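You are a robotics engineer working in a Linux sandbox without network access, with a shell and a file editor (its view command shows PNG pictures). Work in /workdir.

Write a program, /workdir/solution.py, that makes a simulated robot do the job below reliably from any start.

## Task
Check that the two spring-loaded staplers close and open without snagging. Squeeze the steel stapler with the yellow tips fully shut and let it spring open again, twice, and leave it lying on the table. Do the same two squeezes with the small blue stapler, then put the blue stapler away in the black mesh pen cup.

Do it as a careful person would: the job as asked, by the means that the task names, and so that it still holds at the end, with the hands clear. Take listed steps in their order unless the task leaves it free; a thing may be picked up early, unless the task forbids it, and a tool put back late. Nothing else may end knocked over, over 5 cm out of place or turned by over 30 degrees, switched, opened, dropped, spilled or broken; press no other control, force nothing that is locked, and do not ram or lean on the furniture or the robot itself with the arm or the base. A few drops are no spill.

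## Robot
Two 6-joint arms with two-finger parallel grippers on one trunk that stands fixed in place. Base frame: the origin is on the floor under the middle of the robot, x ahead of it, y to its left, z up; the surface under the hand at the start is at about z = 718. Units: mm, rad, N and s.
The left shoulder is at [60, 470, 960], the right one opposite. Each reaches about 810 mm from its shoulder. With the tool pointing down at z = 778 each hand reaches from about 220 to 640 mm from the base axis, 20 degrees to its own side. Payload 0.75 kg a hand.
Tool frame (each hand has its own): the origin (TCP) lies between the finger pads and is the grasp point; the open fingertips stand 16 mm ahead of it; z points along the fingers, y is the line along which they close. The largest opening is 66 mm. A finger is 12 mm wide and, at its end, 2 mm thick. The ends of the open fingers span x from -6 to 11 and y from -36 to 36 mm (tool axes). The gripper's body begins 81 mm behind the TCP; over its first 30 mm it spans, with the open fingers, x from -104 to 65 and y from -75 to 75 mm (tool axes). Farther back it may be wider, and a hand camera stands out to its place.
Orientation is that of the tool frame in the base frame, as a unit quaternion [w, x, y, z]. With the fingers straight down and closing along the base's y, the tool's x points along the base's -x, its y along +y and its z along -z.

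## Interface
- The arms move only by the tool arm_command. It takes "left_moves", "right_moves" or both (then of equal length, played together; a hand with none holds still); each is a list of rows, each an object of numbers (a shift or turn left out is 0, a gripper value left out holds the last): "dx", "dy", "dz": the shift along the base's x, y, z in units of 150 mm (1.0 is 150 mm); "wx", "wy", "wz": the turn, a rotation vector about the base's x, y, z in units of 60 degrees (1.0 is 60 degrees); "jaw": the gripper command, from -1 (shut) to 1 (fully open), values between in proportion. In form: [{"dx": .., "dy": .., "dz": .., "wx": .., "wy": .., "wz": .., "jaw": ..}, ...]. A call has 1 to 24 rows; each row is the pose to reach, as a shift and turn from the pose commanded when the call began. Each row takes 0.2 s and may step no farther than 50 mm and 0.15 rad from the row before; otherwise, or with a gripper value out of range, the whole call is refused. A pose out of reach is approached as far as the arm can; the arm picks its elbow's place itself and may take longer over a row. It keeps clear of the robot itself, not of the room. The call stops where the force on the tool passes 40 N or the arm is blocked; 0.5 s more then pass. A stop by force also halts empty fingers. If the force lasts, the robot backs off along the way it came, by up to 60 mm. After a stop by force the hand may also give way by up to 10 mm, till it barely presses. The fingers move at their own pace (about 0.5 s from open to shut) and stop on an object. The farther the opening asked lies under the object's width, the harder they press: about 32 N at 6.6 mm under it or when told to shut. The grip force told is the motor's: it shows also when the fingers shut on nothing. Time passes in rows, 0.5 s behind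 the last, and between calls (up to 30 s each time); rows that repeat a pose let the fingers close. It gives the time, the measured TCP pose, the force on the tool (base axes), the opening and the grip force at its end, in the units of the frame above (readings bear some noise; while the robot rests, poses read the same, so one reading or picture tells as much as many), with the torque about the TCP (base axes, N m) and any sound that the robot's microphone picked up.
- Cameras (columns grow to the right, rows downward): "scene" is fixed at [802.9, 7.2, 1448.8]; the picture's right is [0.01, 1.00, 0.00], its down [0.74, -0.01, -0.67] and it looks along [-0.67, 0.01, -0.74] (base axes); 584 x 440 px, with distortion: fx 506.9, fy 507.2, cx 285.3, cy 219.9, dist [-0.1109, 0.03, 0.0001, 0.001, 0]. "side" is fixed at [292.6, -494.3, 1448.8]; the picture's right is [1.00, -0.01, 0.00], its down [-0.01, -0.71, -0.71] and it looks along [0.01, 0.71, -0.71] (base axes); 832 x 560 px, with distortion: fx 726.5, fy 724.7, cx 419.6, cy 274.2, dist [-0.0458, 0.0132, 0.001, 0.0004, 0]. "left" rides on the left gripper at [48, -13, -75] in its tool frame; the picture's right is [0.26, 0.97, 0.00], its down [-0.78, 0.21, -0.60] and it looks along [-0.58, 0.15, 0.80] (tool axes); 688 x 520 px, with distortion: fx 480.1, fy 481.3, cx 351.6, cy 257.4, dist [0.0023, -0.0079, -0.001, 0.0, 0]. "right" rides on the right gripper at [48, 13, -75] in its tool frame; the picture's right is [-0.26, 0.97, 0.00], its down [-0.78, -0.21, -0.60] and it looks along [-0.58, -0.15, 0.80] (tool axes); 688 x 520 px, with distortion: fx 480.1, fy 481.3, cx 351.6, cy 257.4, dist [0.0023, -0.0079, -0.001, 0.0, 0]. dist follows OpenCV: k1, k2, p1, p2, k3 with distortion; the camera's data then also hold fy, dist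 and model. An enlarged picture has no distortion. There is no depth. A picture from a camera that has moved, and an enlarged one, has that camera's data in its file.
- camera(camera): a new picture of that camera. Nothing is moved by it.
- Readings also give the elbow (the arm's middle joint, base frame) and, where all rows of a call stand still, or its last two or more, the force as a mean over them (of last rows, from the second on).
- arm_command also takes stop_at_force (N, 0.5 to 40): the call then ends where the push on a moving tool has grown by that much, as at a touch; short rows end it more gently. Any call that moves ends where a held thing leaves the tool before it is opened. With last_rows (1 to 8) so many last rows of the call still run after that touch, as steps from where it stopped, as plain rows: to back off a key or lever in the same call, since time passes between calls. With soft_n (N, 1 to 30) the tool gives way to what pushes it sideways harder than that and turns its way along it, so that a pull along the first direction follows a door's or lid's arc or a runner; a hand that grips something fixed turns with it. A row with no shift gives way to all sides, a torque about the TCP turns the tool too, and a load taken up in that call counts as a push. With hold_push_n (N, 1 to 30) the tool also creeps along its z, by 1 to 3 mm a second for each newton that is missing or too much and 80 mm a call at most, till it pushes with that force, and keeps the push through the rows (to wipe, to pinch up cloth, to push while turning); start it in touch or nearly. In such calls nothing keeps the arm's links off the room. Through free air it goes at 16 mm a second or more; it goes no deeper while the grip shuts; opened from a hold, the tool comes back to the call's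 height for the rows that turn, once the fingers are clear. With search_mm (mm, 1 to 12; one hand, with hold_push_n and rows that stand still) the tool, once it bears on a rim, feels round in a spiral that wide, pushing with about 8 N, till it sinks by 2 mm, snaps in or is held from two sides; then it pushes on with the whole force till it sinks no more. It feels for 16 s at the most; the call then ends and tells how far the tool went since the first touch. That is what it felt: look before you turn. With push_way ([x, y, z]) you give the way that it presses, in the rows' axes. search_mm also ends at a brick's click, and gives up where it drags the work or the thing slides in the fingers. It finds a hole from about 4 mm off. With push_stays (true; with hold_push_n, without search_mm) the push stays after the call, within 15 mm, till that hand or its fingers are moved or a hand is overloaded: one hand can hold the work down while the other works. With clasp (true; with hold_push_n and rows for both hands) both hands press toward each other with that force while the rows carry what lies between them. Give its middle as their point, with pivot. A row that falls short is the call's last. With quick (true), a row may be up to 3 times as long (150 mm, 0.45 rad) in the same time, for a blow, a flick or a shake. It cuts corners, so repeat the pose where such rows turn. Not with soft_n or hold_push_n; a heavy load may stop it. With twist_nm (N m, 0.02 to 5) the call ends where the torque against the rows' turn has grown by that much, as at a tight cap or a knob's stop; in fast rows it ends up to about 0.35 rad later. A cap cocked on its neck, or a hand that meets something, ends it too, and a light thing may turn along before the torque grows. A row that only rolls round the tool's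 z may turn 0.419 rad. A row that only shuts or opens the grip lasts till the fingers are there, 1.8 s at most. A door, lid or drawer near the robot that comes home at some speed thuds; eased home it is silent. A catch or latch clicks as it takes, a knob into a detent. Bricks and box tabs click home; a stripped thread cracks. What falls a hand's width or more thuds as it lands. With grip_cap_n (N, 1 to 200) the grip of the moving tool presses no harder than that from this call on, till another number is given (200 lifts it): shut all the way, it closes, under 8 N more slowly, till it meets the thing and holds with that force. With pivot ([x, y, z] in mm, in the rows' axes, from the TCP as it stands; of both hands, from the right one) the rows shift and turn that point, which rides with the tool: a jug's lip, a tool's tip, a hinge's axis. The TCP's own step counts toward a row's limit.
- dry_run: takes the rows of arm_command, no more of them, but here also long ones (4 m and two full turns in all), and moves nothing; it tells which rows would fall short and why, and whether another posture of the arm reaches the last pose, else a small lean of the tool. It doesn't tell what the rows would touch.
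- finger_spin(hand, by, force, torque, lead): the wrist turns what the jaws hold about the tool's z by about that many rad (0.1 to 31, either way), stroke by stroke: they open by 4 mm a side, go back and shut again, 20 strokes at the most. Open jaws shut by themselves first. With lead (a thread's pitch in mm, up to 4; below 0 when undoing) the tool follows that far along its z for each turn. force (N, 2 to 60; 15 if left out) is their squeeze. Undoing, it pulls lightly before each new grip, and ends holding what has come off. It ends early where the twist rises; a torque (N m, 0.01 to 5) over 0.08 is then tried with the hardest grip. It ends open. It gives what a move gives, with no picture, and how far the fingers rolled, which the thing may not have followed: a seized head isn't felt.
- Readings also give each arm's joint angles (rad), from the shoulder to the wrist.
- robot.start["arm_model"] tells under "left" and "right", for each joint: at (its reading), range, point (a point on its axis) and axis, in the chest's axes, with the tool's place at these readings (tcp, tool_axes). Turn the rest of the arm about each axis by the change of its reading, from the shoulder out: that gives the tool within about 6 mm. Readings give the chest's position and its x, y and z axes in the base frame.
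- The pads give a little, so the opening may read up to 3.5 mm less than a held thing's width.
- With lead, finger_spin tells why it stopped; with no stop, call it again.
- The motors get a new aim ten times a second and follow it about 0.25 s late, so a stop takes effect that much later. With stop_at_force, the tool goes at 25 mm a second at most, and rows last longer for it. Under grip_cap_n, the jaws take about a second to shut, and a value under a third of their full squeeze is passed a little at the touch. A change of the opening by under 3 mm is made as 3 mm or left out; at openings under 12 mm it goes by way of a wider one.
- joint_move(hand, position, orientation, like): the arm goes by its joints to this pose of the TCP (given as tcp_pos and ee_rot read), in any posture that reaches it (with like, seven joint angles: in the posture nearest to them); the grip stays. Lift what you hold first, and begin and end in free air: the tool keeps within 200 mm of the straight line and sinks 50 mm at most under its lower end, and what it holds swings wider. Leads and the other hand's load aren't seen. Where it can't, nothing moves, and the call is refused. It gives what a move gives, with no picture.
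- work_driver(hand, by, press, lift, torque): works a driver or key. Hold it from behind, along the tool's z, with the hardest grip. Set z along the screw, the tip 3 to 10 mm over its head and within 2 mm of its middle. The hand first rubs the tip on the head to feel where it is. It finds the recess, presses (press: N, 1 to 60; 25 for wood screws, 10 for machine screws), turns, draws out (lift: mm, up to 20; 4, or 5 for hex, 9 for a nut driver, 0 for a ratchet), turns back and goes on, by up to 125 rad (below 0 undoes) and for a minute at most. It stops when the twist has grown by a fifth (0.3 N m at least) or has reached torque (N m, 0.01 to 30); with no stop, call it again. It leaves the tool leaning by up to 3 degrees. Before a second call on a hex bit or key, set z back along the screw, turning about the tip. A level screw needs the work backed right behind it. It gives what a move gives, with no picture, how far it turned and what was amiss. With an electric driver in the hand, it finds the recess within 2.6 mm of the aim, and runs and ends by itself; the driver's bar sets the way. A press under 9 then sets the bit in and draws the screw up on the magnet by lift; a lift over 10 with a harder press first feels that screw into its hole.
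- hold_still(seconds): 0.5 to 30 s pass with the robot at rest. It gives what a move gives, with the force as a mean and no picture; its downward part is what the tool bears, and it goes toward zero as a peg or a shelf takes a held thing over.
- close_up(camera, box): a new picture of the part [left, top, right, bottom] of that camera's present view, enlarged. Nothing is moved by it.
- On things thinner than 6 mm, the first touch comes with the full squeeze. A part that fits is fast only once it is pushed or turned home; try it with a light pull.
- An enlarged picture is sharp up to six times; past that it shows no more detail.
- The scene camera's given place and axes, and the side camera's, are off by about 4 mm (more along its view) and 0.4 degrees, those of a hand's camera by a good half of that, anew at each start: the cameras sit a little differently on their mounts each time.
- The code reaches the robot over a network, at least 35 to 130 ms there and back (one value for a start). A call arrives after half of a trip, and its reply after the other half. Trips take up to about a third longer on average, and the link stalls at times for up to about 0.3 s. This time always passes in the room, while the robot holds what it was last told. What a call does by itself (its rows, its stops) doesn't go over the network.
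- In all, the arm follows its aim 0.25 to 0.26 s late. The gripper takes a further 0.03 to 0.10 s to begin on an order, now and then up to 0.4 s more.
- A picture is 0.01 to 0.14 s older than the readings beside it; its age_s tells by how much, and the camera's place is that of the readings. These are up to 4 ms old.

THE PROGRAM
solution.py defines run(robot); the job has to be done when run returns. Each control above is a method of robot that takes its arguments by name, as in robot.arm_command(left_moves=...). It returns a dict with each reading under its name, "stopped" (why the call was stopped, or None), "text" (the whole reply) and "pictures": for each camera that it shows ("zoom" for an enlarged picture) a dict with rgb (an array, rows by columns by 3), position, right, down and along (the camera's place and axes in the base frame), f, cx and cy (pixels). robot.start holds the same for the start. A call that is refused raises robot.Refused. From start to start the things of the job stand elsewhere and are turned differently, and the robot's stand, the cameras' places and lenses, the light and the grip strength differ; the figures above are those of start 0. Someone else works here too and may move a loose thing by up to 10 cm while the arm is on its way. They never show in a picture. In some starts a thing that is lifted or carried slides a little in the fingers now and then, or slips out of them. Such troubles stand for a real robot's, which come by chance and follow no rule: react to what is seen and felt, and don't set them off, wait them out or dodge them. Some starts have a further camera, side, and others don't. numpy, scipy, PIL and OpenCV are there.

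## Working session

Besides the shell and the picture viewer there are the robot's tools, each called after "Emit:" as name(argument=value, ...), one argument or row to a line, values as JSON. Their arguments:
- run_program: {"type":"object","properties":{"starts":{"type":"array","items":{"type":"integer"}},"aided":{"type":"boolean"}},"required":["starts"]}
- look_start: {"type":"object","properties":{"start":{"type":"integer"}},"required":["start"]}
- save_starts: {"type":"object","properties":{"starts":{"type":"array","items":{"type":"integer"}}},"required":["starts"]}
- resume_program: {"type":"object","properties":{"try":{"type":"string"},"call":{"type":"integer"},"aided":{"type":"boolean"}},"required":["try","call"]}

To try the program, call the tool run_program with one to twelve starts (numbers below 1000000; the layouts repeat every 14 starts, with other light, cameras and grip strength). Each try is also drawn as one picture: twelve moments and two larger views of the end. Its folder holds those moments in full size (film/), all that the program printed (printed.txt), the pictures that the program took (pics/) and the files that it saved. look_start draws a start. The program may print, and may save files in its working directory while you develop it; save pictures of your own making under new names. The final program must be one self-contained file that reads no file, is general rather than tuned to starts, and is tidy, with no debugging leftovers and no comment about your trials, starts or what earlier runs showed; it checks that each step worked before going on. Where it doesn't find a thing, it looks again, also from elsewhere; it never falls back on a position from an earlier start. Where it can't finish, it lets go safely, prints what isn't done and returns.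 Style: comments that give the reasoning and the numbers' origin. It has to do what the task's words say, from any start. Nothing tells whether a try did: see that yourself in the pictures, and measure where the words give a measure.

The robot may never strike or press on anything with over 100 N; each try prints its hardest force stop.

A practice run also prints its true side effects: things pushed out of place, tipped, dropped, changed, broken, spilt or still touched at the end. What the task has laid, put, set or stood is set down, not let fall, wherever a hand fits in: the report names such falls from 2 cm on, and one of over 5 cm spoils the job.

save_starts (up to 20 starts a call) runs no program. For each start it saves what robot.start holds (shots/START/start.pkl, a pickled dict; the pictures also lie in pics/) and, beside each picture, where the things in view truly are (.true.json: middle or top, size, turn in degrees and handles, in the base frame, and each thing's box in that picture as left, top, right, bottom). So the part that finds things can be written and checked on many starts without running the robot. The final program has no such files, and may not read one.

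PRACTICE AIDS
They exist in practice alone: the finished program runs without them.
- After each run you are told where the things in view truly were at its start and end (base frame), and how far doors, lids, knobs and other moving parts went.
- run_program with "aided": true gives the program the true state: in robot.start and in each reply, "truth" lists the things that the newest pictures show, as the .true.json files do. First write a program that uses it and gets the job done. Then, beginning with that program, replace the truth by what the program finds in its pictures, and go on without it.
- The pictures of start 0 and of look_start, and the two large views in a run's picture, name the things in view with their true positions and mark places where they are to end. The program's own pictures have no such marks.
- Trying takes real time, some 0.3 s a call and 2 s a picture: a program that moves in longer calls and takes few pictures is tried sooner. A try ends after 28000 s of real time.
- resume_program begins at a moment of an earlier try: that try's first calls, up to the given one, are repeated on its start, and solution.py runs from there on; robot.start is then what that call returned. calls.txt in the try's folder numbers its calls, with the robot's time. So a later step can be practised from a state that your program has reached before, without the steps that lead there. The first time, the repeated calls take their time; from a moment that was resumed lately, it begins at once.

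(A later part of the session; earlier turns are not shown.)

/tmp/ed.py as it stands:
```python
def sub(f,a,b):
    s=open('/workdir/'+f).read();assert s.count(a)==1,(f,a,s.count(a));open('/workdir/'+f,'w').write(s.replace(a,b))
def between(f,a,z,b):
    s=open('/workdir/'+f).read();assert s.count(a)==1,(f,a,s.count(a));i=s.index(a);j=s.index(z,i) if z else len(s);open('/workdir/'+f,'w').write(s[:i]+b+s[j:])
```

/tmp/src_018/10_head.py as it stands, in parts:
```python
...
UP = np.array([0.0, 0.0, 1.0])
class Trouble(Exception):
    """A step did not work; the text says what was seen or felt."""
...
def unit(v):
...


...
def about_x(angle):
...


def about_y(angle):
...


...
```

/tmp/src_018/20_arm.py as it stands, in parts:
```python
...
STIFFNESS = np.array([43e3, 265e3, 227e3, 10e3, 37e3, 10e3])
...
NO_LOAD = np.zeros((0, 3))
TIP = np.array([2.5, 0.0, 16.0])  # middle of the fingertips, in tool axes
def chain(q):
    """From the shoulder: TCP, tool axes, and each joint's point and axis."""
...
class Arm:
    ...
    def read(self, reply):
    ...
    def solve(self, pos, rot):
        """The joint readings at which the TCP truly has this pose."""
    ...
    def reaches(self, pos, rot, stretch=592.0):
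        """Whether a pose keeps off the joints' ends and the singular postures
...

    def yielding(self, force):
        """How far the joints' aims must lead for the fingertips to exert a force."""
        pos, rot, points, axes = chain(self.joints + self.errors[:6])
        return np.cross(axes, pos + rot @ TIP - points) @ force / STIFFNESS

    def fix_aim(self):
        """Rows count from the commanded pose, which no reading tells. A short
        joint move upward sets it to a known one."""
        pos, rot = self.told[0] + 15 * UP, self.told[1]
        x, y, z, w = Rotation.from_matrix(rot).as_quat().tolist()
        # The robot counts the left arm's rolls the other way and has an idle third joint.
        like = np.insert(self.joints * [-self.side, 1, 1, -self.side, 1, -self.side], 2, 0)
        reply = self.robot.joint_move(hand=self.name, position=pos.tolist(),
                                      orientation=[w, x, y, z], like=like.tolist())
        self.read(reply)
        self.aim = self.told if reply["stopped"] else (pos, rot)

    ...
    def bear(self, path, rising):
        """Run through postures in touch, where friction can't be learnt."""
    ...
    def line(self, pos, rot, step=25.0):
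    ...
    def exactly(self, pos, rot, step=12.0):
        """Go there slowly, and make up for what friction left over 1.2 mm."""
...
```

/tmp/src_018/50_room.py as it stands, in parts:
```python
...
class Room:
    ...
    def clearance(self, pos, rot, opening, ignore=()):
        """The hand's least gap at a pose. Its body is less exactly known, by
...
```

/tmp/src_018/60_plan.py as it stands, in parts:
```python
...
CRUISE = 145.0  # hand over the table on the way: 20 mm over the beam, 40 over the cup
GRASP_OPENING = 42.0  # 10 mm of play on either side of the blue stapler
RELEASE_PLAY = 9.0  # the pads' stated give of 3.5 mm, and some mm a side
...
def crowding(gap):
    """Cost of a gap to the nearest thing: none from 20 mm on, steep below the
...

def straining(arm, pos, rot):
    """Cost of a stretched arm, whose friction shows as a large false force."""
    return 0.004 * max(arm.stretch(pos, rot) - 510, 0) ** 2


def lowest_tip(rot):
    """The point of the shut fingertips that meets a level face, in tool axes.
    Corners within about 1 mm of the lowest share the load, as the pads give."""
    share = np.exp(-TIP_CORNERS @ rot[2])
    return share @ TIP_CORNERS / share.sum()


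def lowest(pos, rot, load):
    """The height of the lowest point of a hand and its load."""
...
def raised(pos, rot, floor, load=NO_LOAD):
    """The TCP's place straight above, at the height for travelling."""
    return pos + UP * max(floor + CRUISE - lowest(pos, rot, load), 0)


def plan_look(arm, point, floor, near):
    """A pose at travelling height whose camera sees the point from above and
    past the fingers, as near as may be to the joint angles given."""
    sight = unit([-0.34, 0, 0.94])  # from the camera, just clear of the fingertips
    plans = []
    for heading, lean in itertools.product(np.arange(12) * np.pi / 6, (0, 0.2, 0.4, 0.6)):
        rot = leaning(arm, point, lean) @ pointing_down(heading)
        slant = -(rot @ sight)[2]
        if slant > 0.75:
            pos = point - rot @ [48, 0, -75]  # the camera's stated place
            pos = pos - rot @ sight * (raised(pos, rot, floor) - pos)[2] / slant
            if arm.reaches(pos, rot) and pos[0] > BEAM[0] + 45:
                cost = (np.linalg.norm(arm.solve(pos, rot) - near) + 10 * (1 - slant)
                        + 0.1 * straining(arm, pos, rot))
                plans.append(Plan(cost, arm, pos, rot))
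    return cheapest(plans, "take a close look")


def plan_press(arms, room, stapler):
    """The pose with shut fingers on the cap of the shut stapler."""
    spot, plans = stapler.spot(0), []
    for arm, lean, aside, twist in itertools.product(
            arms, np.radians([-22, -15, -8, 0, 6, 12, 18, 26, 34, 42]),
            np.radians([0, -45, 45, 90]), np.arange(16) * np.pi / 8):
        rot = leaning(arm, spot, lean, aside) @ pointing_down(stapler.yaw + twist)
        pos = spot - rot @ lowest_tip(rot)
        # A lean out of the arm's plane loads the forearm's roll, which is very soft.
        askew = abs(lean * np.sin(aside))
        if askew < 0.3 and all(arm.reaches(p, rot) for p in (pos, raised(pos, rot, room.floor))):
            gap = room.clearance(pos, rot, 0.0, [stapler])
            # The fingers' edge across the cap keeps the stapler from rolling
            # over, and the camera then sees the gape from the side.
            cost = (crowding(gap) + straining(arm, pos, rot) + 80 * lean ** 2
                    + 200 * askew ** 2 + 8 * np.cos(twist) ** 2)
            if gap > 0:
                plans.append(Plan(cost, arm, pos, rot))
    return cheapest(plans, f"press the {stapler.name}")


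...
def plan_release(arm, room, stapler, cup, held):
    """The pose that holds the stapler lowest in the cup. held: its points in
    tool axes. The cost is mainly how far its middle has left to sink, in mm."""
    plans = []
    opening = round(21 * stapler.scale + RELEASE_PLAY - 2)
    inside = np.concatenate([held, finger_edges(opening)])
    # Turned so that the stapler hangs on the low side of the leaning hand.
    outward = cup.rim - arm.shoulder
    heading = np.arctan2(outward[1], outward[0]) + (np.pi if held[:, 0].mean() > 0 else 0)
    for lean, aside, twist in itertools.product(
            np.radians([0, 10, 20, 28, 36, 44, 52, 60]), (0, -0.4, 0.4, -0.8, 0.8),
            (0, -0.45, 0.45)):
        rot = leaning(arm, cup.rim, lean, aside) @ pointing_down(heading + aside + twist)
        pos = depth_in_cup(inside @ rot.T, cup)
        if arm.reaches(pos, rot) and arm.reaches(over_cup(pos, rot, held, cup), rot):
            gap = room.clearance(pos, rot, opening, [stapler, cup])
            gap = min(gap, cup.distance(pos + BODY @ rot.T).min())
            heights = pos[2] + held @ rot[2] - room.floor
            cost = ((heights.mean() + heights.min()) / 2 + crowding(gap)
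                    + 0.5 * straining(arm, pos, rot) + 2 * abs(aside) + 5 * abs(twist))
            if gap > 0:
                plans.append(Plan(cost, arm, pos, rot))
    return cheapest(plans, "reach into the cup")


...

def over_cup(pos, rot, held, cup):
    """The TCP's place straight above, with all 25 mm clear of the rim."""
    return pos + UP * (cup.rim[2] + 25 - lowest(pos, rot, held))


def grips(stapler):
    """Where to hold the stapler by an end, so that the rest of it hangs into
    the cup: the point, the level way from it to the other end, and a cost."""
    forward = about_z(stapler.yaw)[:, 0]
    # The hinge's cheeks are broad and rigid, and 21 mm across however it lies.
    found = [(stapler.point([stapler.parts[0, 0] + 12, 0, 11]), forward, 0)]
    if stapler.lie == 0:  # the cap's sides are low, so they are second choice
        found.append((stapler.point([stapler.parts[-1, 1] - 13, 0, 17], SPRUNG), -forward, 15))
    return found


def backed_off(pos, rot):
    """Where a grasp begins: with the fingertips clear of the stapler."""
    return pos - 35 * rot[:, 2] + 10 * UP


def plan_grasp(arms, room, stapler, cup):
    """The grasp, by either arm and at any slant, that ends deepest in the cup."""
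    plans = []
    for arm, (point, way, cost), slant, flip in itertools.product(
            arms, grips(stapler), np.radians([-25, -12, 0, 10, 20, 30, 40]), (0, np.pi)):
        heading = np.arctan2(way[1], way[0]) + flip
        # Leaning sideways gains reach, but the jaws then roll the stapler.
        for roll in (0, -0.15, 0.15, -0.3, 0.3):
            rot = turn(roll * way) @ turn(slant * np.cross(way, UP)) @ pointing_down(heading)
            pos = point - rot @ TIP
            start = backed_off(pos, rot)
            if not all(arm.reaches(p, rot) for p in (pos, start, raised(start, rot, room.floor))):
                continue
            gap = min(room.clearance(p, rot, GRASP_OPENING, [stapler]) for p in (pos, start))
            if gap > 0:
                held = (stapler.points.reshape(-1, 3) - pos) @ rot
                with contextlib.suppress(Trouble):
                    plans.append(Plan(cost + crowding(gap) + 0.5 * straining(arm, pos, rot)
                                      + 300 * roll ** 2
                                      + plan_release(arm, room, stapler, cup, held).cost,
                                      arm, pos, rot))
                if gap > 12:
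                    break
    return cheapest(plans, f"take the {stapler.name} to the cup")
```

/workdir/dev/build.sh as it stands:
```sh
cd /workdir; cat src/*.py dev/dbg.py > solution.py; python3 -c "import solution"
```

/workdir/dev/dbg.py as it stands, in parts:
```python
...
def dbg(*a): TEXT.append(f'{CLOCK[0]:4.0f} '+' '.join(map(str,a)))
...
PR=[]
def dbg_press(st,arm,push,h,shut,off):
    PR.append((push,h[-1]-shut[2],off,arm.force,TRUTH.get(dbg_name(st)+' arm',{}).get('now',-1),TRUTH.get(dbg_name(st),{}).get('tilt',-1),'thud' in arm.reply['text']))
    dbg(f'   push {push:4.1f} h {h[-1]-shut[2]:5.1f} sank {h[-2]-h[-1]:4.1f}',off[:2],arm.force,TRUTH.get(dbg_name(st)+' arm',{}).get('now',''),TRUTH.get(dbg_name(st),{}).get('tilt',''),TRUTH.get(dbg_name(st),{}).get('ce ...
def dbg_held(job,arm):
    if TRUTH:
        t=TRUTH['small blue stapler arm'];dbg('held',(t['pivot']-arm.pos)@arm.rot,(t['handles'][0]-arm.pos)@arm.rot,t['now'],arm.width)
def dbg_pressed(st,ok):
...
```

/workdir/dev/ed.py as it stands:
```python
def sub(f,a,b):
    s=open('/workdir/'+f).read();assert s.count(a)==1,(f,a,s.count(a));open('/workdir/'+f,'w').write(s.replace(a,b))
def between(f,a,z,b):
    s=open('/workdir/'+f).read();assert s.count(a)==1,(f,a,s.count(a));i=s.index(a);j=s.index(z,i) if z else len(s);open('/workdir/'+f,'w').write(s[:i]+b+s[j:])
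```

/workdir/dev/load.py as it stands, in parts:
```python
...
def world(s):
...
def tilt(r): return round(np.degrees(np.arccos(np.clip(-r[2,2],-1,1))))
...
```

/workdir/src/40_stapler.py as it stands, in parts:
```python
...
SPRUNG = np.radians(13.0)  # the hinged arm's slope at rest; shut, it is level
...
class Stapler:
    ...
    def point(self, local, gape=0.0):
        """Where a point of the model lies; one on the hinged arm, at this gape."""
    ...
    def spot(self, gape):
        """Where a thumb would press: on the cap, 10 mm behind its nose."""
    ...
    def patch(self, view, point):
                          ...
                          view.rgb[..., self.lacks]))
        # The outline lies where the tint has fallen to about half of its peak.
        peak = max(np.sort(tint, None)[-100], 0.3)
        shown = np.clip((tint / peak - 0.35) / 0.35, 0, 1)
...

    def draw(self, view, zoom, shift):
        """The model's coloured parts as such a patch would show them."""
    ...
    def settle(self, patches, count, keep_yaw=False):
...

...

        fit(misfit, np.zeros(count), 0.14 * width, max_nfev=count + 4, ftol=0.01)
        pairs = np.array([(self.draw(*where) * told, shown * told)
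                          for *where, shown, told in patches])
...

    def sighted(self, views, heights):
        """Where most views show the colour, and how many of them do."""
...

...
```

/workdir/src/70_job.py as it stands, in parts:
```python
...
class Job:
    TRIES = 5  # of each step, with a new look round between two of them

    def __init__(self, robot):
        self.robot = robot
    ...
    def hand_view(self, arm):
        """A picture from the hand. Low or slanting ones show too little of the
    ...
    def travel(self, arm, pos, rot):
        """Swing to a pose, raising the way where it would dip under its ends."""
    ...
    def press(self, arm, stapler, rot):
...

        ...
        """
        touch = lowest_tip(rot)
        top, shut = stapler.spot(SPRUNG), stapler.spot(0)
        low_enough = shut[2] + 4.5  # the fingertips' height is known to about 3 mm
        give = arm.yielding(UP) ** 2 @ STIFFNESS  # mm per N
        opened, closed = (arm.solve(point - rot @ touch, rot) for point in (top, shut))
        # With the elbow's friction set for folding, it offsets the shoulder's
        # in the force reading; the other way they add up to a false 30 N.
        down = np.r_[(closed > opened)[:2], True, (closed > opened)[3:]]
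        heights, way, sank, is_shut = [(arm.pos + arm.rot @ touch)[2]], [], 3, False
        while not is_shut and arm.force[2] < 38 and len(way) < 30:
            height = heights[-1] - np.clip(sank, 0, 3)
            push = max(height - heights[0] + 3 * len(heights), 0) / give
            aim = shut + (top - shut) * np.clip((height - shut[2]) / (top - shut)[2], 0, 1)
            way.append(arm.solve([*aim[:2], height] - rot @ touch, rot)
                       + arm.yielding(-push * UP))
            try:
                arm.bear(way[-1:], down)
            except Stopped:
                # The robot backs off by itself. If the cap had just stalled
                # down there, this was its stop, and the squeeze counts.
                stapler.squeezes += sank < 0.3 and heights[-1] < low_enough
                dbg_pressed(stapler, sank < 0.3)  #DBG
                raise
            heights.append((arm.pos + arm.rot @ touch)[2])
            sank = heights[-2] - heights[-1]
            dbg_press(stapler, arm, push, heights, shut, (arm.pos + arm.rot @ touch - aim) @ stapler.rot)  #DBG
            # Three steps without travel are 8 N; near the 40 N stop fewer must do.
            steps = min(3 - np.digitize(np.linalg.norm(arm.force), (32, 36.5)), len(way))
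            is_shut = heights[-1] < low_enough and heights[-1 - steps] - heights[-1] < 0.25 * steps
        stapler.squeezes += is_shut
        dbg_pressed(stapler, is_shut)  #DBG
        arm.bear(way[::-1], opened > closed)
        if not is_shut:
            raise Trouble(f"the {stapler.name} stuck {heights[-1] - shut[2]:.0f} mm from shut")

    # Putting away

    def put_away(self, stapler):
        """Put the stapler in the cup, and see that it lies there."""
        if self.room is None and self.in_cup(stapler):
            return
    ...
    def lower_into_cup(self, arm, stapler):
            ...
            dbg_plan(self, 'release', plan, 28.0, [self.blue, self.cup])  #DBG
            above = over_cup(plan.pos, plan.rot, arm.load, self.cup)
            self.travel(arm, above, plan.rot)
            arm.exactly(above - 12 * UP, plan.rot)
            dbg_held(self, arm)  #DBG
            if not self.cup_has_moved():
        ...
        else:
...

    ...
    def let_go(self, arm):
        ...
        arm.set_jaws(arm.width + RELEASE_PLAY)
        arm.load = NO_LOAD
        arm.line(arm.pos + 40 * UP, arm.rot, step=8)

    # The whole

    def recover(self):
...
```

View /tmp/m.png

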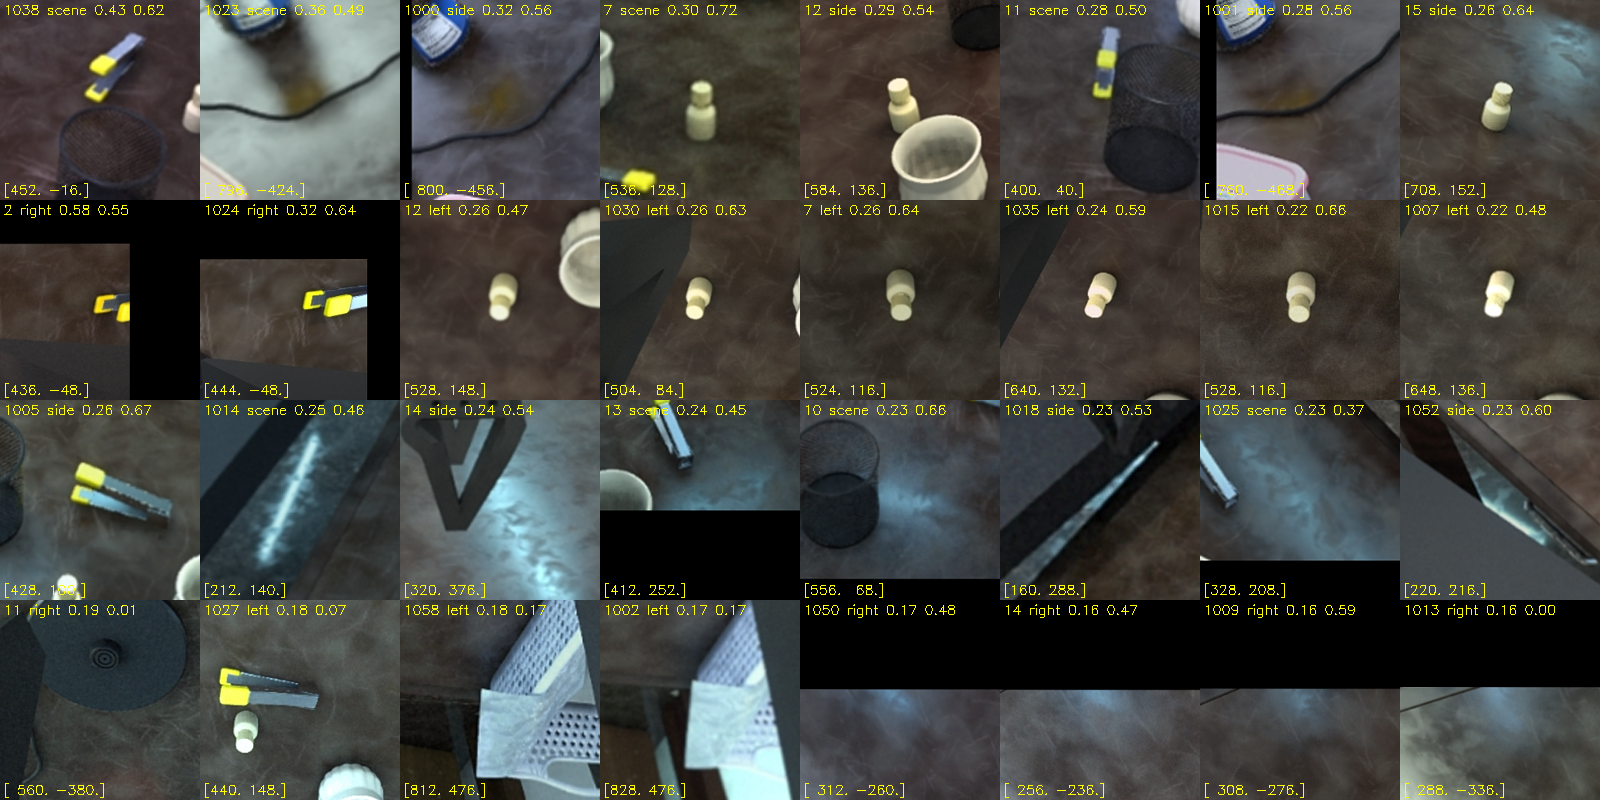

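```bash
cd /workdir && cat > /tmp/e.py <<'E'
exec(open('dev/ed.py').read())
f='src/40_stapler.py'
sub(f,'''        # The outline lies where the tint has fallen to about half of its peak.
''','''        tint -= max(np.median(tint), 0)  # glare tints the table all round
        # The outline lies where the tint has fallen to about half of its peak.
''')
between(f,"        pairs = np.array","    def sighted",'''        both, either = 0, 20  # the 20 mm2 make an empty patch a mismatch
        for *where, shown, told in patches:
            drawn = self.draw(*where)
            # What lies over 10 mm from the outline is some other thing.
            shown = shown * cv2.dilate(drawn, np.ones((21, 21)))
            both += np.minimum(drawn, shown)[told].sum()
            either += np.maximum(drawn, shown)[told].sum()
        return both / either

''')
f='src/20_arm.py'
between(f,"    def yielding(","    def fix_aim",'''    def levers(self):
        """How the fingertips move as each joint turns (mm / rad)."""
        pos, rot, points, axes = chain(self.joints + self.errors[:6])
        return np.cross(axes, pos + rot @ TIP - points)

    def yielding(self, force):
        """How far the joints' aims must lead for the fingertips to exert a force."""
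        return self.levers() @ force / STIFFNESS

    def compliance(self):
        """How far the fingertips give way to a force (mm / N, a matrix)."""
        return self.levers().T / STIFFNESS @ self.levers()

''')
f='src/60_plan.py'
between(f,"def straining(","def lowest_tip",'''def straining(arm, places, rot):
    """Cost of a stretched arm at the worst of these places. Its friction shows
    as a false force, which from about 585 mm on can set off the 40 N stop."""
    stretch = max(arm.stretch(pos, rot) for pos in places)
    return 0.003 * max(stretch - 515, 0) ** 2 + 0.1 * max(stretch - 570, 0) ** 2


''')
sub(f,"0.1 * straining(arm, pos, rot)","0.1 * straining(arm, [pos], rot)")
sub(f,'''        if askew < 0.3 and all(arm.reaches(p, rot) for p in (pos, raised(pos, rot, room.floor))):
''','''        places = pos, raised(pos, rot, room.floor)
        if askew < 0.3 and all(arm.reaches(place, rot) for place in places):
''')
sub(f,"crowding(gap) + straining(arm, pos, rot) + 80","crowding(gap) + straining(arm, places, rot) + 80")
sub(f,'''        if arm.reaches(pos, rot) and arm.reaches(over_cup(pos, rot, held, cup), rot):
''','''        places = pos, raised(pos, rot, room.floor, held)
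        if all(arm.reaches(place, rot) for place in places):
''')
sub(f,"+ 0.5 * straining(arm, pos, rot) + 2 * abs(aside)","+ straining(arm, places, rot) + 2 * abs(aside)")
between(f,"def grips(","def backed_off",'''def grips(stapler):
    """Where to hold the stapler by an end, so that the rest of it hangs into
    the cup: the point, the line along which the jaws close, and a cost."""
    along, across, upright = stapler.rot.T
    # The hinge's cheeks are broad and rigid, and 21 mm across either way.
    cheeks = stapler.point([stapler.parts[0, 0] + 12, 0, 11])
    # The cap's sides are low, so they are second choice.
    cap = stapler.point([stapler.parts[-1, 1] - 13, 0, 17], SPRUNG)
    found = [(cheeks, across, 0), (cap, across, 15)]
    if along[2] < 0.4:  # else the gaping ends would stand in the fingers' way
        found.append((cheeks, upright, 5))
    # The jaws have to close about level, and 6 mm over the table at least.
    return [(point, line, cost) for point, line, cost in found
            if abs(line[2]) < 0.72 and point[2] > stapler.points[..., 2].min() + 6]


''')
between(f,"    for arm, (point, way, cost), slant, flip","            if gap > 0:\n                held",'''    for arm, (point, line, cost), slant, flip in itertools.product(
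            arms, grips(stapler), np.radians(np.arange(-40, 41, 10)), (1, -1)):
        level = unit(np.cross(UP, flip * line))
        square = np.transpose([level, flip * line, np.cross(level, flip * line)])
        # Leaning sideways gains reach, but the jaws then roll the stapler.
        for roll in (0, -0.15, 0.15, -0.3, 0.3):
            rot = square @ about_x(roll) @ about_y(slant)
            pos = point - rot @ TIP
            start = backed_off(pos, rot)
            places = pos, start, raised(pos + 30 * UP, rot, room.floor + 30)
            if not all(arm.reaches(place, rot) for place in places):
                continue
            gap = min(room.clearance(p, rot, GRASP_OPENING, [stapler]) for p in (pos, start))
''')
sub(f,"cost + crowding(gap) + 0.5 * straining(arm, pos, rot)","cost + crowding(gap) + straining(arm, places, rot)")
sub(f,'''            places = pos, start, raised(pos + 30 * UP, rot, room.floor + 30)
''','''            held = (stapler.points.reshape(-1, 3) - pos) @ rot
            places = pos, start, raised(pos, rot, room.floor, held)
''')
sub(f,'''            if gap > 0:
                held = (stapler.points.reshape(-1, 3) - pos) @ rot
''','''            if gap > 0:
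''')
E
python3 /tmp/e.py; sed -n '/^def plan_grasp/,$p' src/60_plan.py; cat > /tmp/a.py <<'E'
exec(open('dev/load.py').read())
for s in range(14):
    arms,room,st,bl,c=world(s);o=[s,st.dbg[1][0][0],bl.dbg[1][0][0]]
    for x in (st,bl):
        p=plan_press(arms,room,x);o+=['|',p.arm.name[0],tilt(p.rot),round(p.arm.stretch(p.pos,p.rot))]
    t0=time.time();p=plan_grasp(arms,room,bl,c);a=p.arm;held=(bl.points.reshape(-1,3)-p.pos)@p.rot;r=plan_release(a,room,bl,c,held)
    h=r.pos[2]+held@r.rot[2]-room.floor
    print(*o,'| grasp',a.name[0],round(p.cost),tilt(p.rot),round(a.stretch(raised(p.pos,p.rot,room.floor,held),p.rot)),((p.pos+p.rot@TIP-bl.origin)@bl.rot)[0].round(),'rel',tilt(r.rot),round(a.stretch(raised(r.pos,r.rot,room.floor,held),r.rot)),round(h.min()),round(h.mean()),f'{time.time()-t0:.1f}s')
E
python3 /tmp/a.py
```

```text
def plan_grasp(arms, room, stapler, cup):
    """The grasp, by either arm and at any slant, that ends deepest in the cup."""
    plans = []
    for arm, (point, line, cost), slant, flip in itertools.product(
            arms, grips(stapler), np.radians(np.arange(-40, 41, 10)), (1, -1)):
        level = unit(np.cross(UP, flip * line))
        square = np.transpose([level, flip * line, np.cross(level, flip * line)])
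        # Leaning sideways gains reach, but the jaws then roll the stapler.
        for roll in (0, -0.15, 0.15, -0.3, 0.3):
            rot = square @ about_x(roll) @ about_y(slant)
            pos = point - rot @ TIP
            start = backed_off(pos, rot)
            held = (stapler.points.reshape(-1, 3) - pos) @ rot
            places = pos, start, raised(pos, rot, room.floor, held)
            if not all(arm.reaches(place, rot) for place in places):
                continue
            gap = min(room.clearance(p, rot, GRASP_OPENING, [stapler]) for p in (pos, start))
            if gap > 0:
                with contextlib.suppress(Trouble):
                    plans.append(Plan(cost + crowding(gap) + straining(arm, places, rot)
                                      + 300 * roll ** 2
                                      + plan_release(arm, room, stapler, cup, held).cost,
                                      arm, pos, rot))
                if gap > 12:
                    break
    return cheapest(plans, f"take the {stapler.name} to the cup")


0 0.86 0.9 | l 0 495 | r 6 502 | grasp l 58 20 499 -19.0 rel 44 540 41 71 3.1s
1 0.78 0.9 | l 0 520 | r 12 528 | grasp r 78 20 550 -18.0 rel 60 548 58 83 0.5s
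2 0.86 0.89 | l 12 538 | r 0 416 | grasp r 63 31 305 -19.0 rel 28 505 34 66 3.2s
3 0.84 0.89 | l 0 494 | r 6 498 | grasp r 57 20 428 -19.0 rel 44 531 41 71 2.3s
4 0.9 0.91 | l 6 532 | r 0 482 | grasp r 66 30 529 -19.0 rel 52 570 42 71 1.9s
5 0.87 0.92 | l 6 501 | r 0 417 | grasp r 56 20 538 -20.0 rel 36 539 37 68 2.5s
6 0.85 0.93 | l 0 514 | r 12 519 | grasp l 98 43 563 -18.0 rel 52 555 45 71 0.8s
7 0.84 0.87 | l 0 508 | r 0 372 | grasp r 73 0 392 -20.0 rel 52 535 52 83 1.7s
8 0.83 0.91 | l 0 511 | l 6 503 | grasp r 59 20 498 15.0 rel 10 527 30 56 2.7s
9 0.86 0.9 | l 0 509 | l 0 460 | grasp l 72 0 449 -17.0 rel 60 566 49 77 2.0s
10 0.85 0.94 | l 0 501 | r 18 544 | grasp r 65 30 477 -19.0 rel 52 568 42 72 0.7s
11 0.86 0.91 | l 6 509 | r 15 429 | grasp r 52 40 521 -20.0 rel 28 541 32 65 2.3s
12 0.86 0.91 | l 0 503 | l 6 506 | grasp l 62 20 437 -17.0 rel 52 549 43 71 2.1s
13 0.85 0.93 | l 0 488 | l 18 548 | grasp r 71 30 549 -19.0 rel 52 574 41 71 1.0s
```

```bash
cd /workdir && cat > /tmp/e.py <<'E'
exec(open('dev/ed.py').read())
f='src/60_plan.py'
sub(f,'''GRASP_OPENING =''','''CARRY = 126.0  # a load goes lower, in case it slips: 20 mm over the tallest cup
GRASP_OPENING =''')
sub(f,'''    return pos + UP * max(floor + CRUISE - lowest(pos, rot, load), 0)''','''    height = floor + (CARRY if len(load) else CRUISE)
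    return pos + UP * max(height - lowest(pos, rot, load), 0)''')
between(f,"def over_cup(","def grips(","")
sub(f,'''            cost = ((heights.mean() + heights.min()) / 2 + crowding(gap)
                    + straining(arm, places, rot) + 2 * abs(aside) + 5 * abs(twist))
''','''            # A drop is bad, and one that nears the stated 5 cm is worse.
            cost = ((heights.mean() + heights.min()) / 2 + 3 * max(heights.min() - 44, 0)
                    + crowding(gap) + straining(arm, places, rot)
                    + 2 * abs(aside) + 5 * abs(twist))
''')
f='src/70_job.py'
sub(f,'''            above = over_cup(plan.pos, plan.rot, arm.load, self.cup)
            self.travel(arm, above, plan.rot)
            arm.exactly(above - 12 * UP, plan.rot)
''','''            self.travel(arm, raised(plan.pos, plan.rot, self.table.z, arm.load), plan.rot)
            # A last look from 12 mm over the rim, before anything can touch it.
            depth = self.cup.rim[2] + 12 - lowest(plan.pos, plan.rot, arm.load)
            arm.exactly(plan.pos + depth * UP, plan.rot)
''')
between(f,"        touch = lowest_tip(rot)\n","    # Putting away",'''        touch = lowest_tip(rot)
        top, shut = stapler.spot(SPRUNG), stapler.spot(0)
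        give = arm.compliance()
        opened, closed = (arm.solve(point - rot @ touch, rot) for point in (top, shut))
        # With the elbow's friction set for folding, it offsets the shoulder's
        # in the force reading; the other way they add up to a false 30 N.
        down = np.r_[(closed > opened)[:2], True, (closed > opened)[3:]]
        gaps = [(arm.pos + arm.rot @ touch - shut)[2]]  # over the shut cap, step by step
        way, trim, sank, stalled = [], np.zeros(3), 3, False
        while not stalled and arm.force[2] < 38 and len(way) < 32 and gaps[-1] > -self.SHUT:
            gap = gaps[-1] - np.clip(sank, 0, 3)
            push = max(gap - gaps[0] + 3 * len(gaps), 0) / give[2, 2]
            aim = shut + (top - shut) * np.clip(gap / (top - shut)[2], 0, 1)
            aim[2] = shut[2] + gap
            way.append(arm.solve(aim - rot @ touch, rot)
                       + arm.yielding(np.linalg.solve(give, trim) - push * UP))
            try:
                arm.bear(way[-1:], down)
            except Stopped:
                # The robot backs off by itself. If the cap had just stalled
                # down there, this was its stop, and the squeeze counts.
                stapler.squeezes += sank < 0.3 and gaps[-1] < self.SHUT
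                dbg_pressed(stapler, sank < 0.3)  #DBG
                raise
            reached = arm.pos + arm.rot @ touch
            gaps.append(reached[2] - shut[2])
            sank = gaps[-2] - gaps[-1]
            # Lean against drift beyond the 1 mm that the hand is placed to.
            drift = (reached - aim) * [1, 1, 0]
            trim = np.clip(trim - 0.6 * (drift - np.clip(drift, -1, 1)), -12, 12)
            dbg_press(stapler, arm, push, gaps, trim, drift @ stapler.rot)  #DBG
            # Three steps without travel are 8 N; near the 40 N stop fewer must do.
            steps = min(3 - np.digitize(np.linalg.norm(arm.force), (32, 36.5)), len(way))
            stalled = gaps[-1] < self.SHUT and gaps[-1 - steps] - gaps[-1] < 0.25 * steps
        stapler.squeezes += stalled
        dbg_pressed(stapler, stalled)  #DBG
        arm.bear(way[::-1], opened > closed)
        if not stalled:
            raise Trouble(f"the fingers ended {gaps[-1]:+.0f} mm from the height "
                          f"of the shut {stapler.name}")

''')
sub(f,'''with a new look round between two of them
''','''with a new look round between two of them
    SHUT = 5.0  # mm either way; the fingertips' height is known to about 3
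''')
sub(f,'''        arm.load = NO_LOAD
        arm.line(arm.pos + 40 * UP, arm.rot, step=8)
''','''        arm.load = NO_LOAD
        self.hand_view(arm); dbg_held(self, arm)  #DBG
        arm.line(arm.pos + 40 * UP, arm.rot, step=8)
        self.hand_view(arm); dbg_held(self, arm)  #DBG
''')
f='dev/dbg.py'
sub(f,"def dbg_press(st,arm,push,h,shut,off):","def dbg_press(st,arm,push,h,trim,off):\n    shut=np.zeros(3)")
sub(f,"off[:2],arm.force,TRUTH.get","off[:2],trim[:2],arm.force,TRUTH.get")
sub(f,"t['now'],arm.width)","t['now'],arm.width,arm.tip,'cup',TRUTH['black mesh pen cup']['centre'][:2],TRUTH['black mesh pen cup']['tilt'])")
E
python3 /tmp/e.py; python3 /tmp/a.py | cut -d'|' -f1,4; sh dev/build.sh; grep -n 'left the tool' runs/018_start1/calls.txt | head; awk '$0 ~ /23[0-9]\./' runs/018_start1/calls.txt | head -5 | cut -c1-200
```

```text
0 0.86 0.9 | grasp l 58 20 495 -19.0 rel 44 536 41 71 3.3s
1 0.78 0.9 | grasp r 78 20 517 15.0 rel 52 547 42 75 0.6s
2 0.86 0.89 | grasp r 63 31 299 -19.0 rel 28 500 34 66 3.2s
3 0.84 0.89 | grasp r 57 20 423 -19.0 rel 44 527 41 71 2.6s
4 0.9 0.91 | grasp r 65 30 525 -19.0 rel 52 567 42 71 2.1s
5 0.87 0.92 | grasp r 55 20 534 -20.0 rel 36 534 37 68 2.7s
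6 0.85 0.93 | grasp l 97 34 574 -18.0 rel 44 563 36 66 0.9s
7 0.84 0.87 | grasp r 74 10 406 16.0 rel 44 532 41 76 1.8s
8 0.83 0.91 | grasp r 59 20 494 15.0 rel 10 522 30 56 2.9s
9 0.86 0.9 | grasp r 80 31 574 14.0 rel 20 546 27 59 2.3s
10 0.85 0.94 | grasp r 64 30 473 -19.0 rel 52 565 42 72 0.7s
11 0.86 0.91 | grasp r 52 40 518 -20.0 rel 28 536 32 65 2.3s
12 0.86 0.91 | grasp l 61 20 432 -17.0 rel 52 547 43 71 2.1s
13 0.85 0.93 | grasp r 68 30 546 -19.0 rel 52 571 41 71 0.9s
162 233.9 s arm_command
163 237.3 s arm_command
164 237.5 s camera
```

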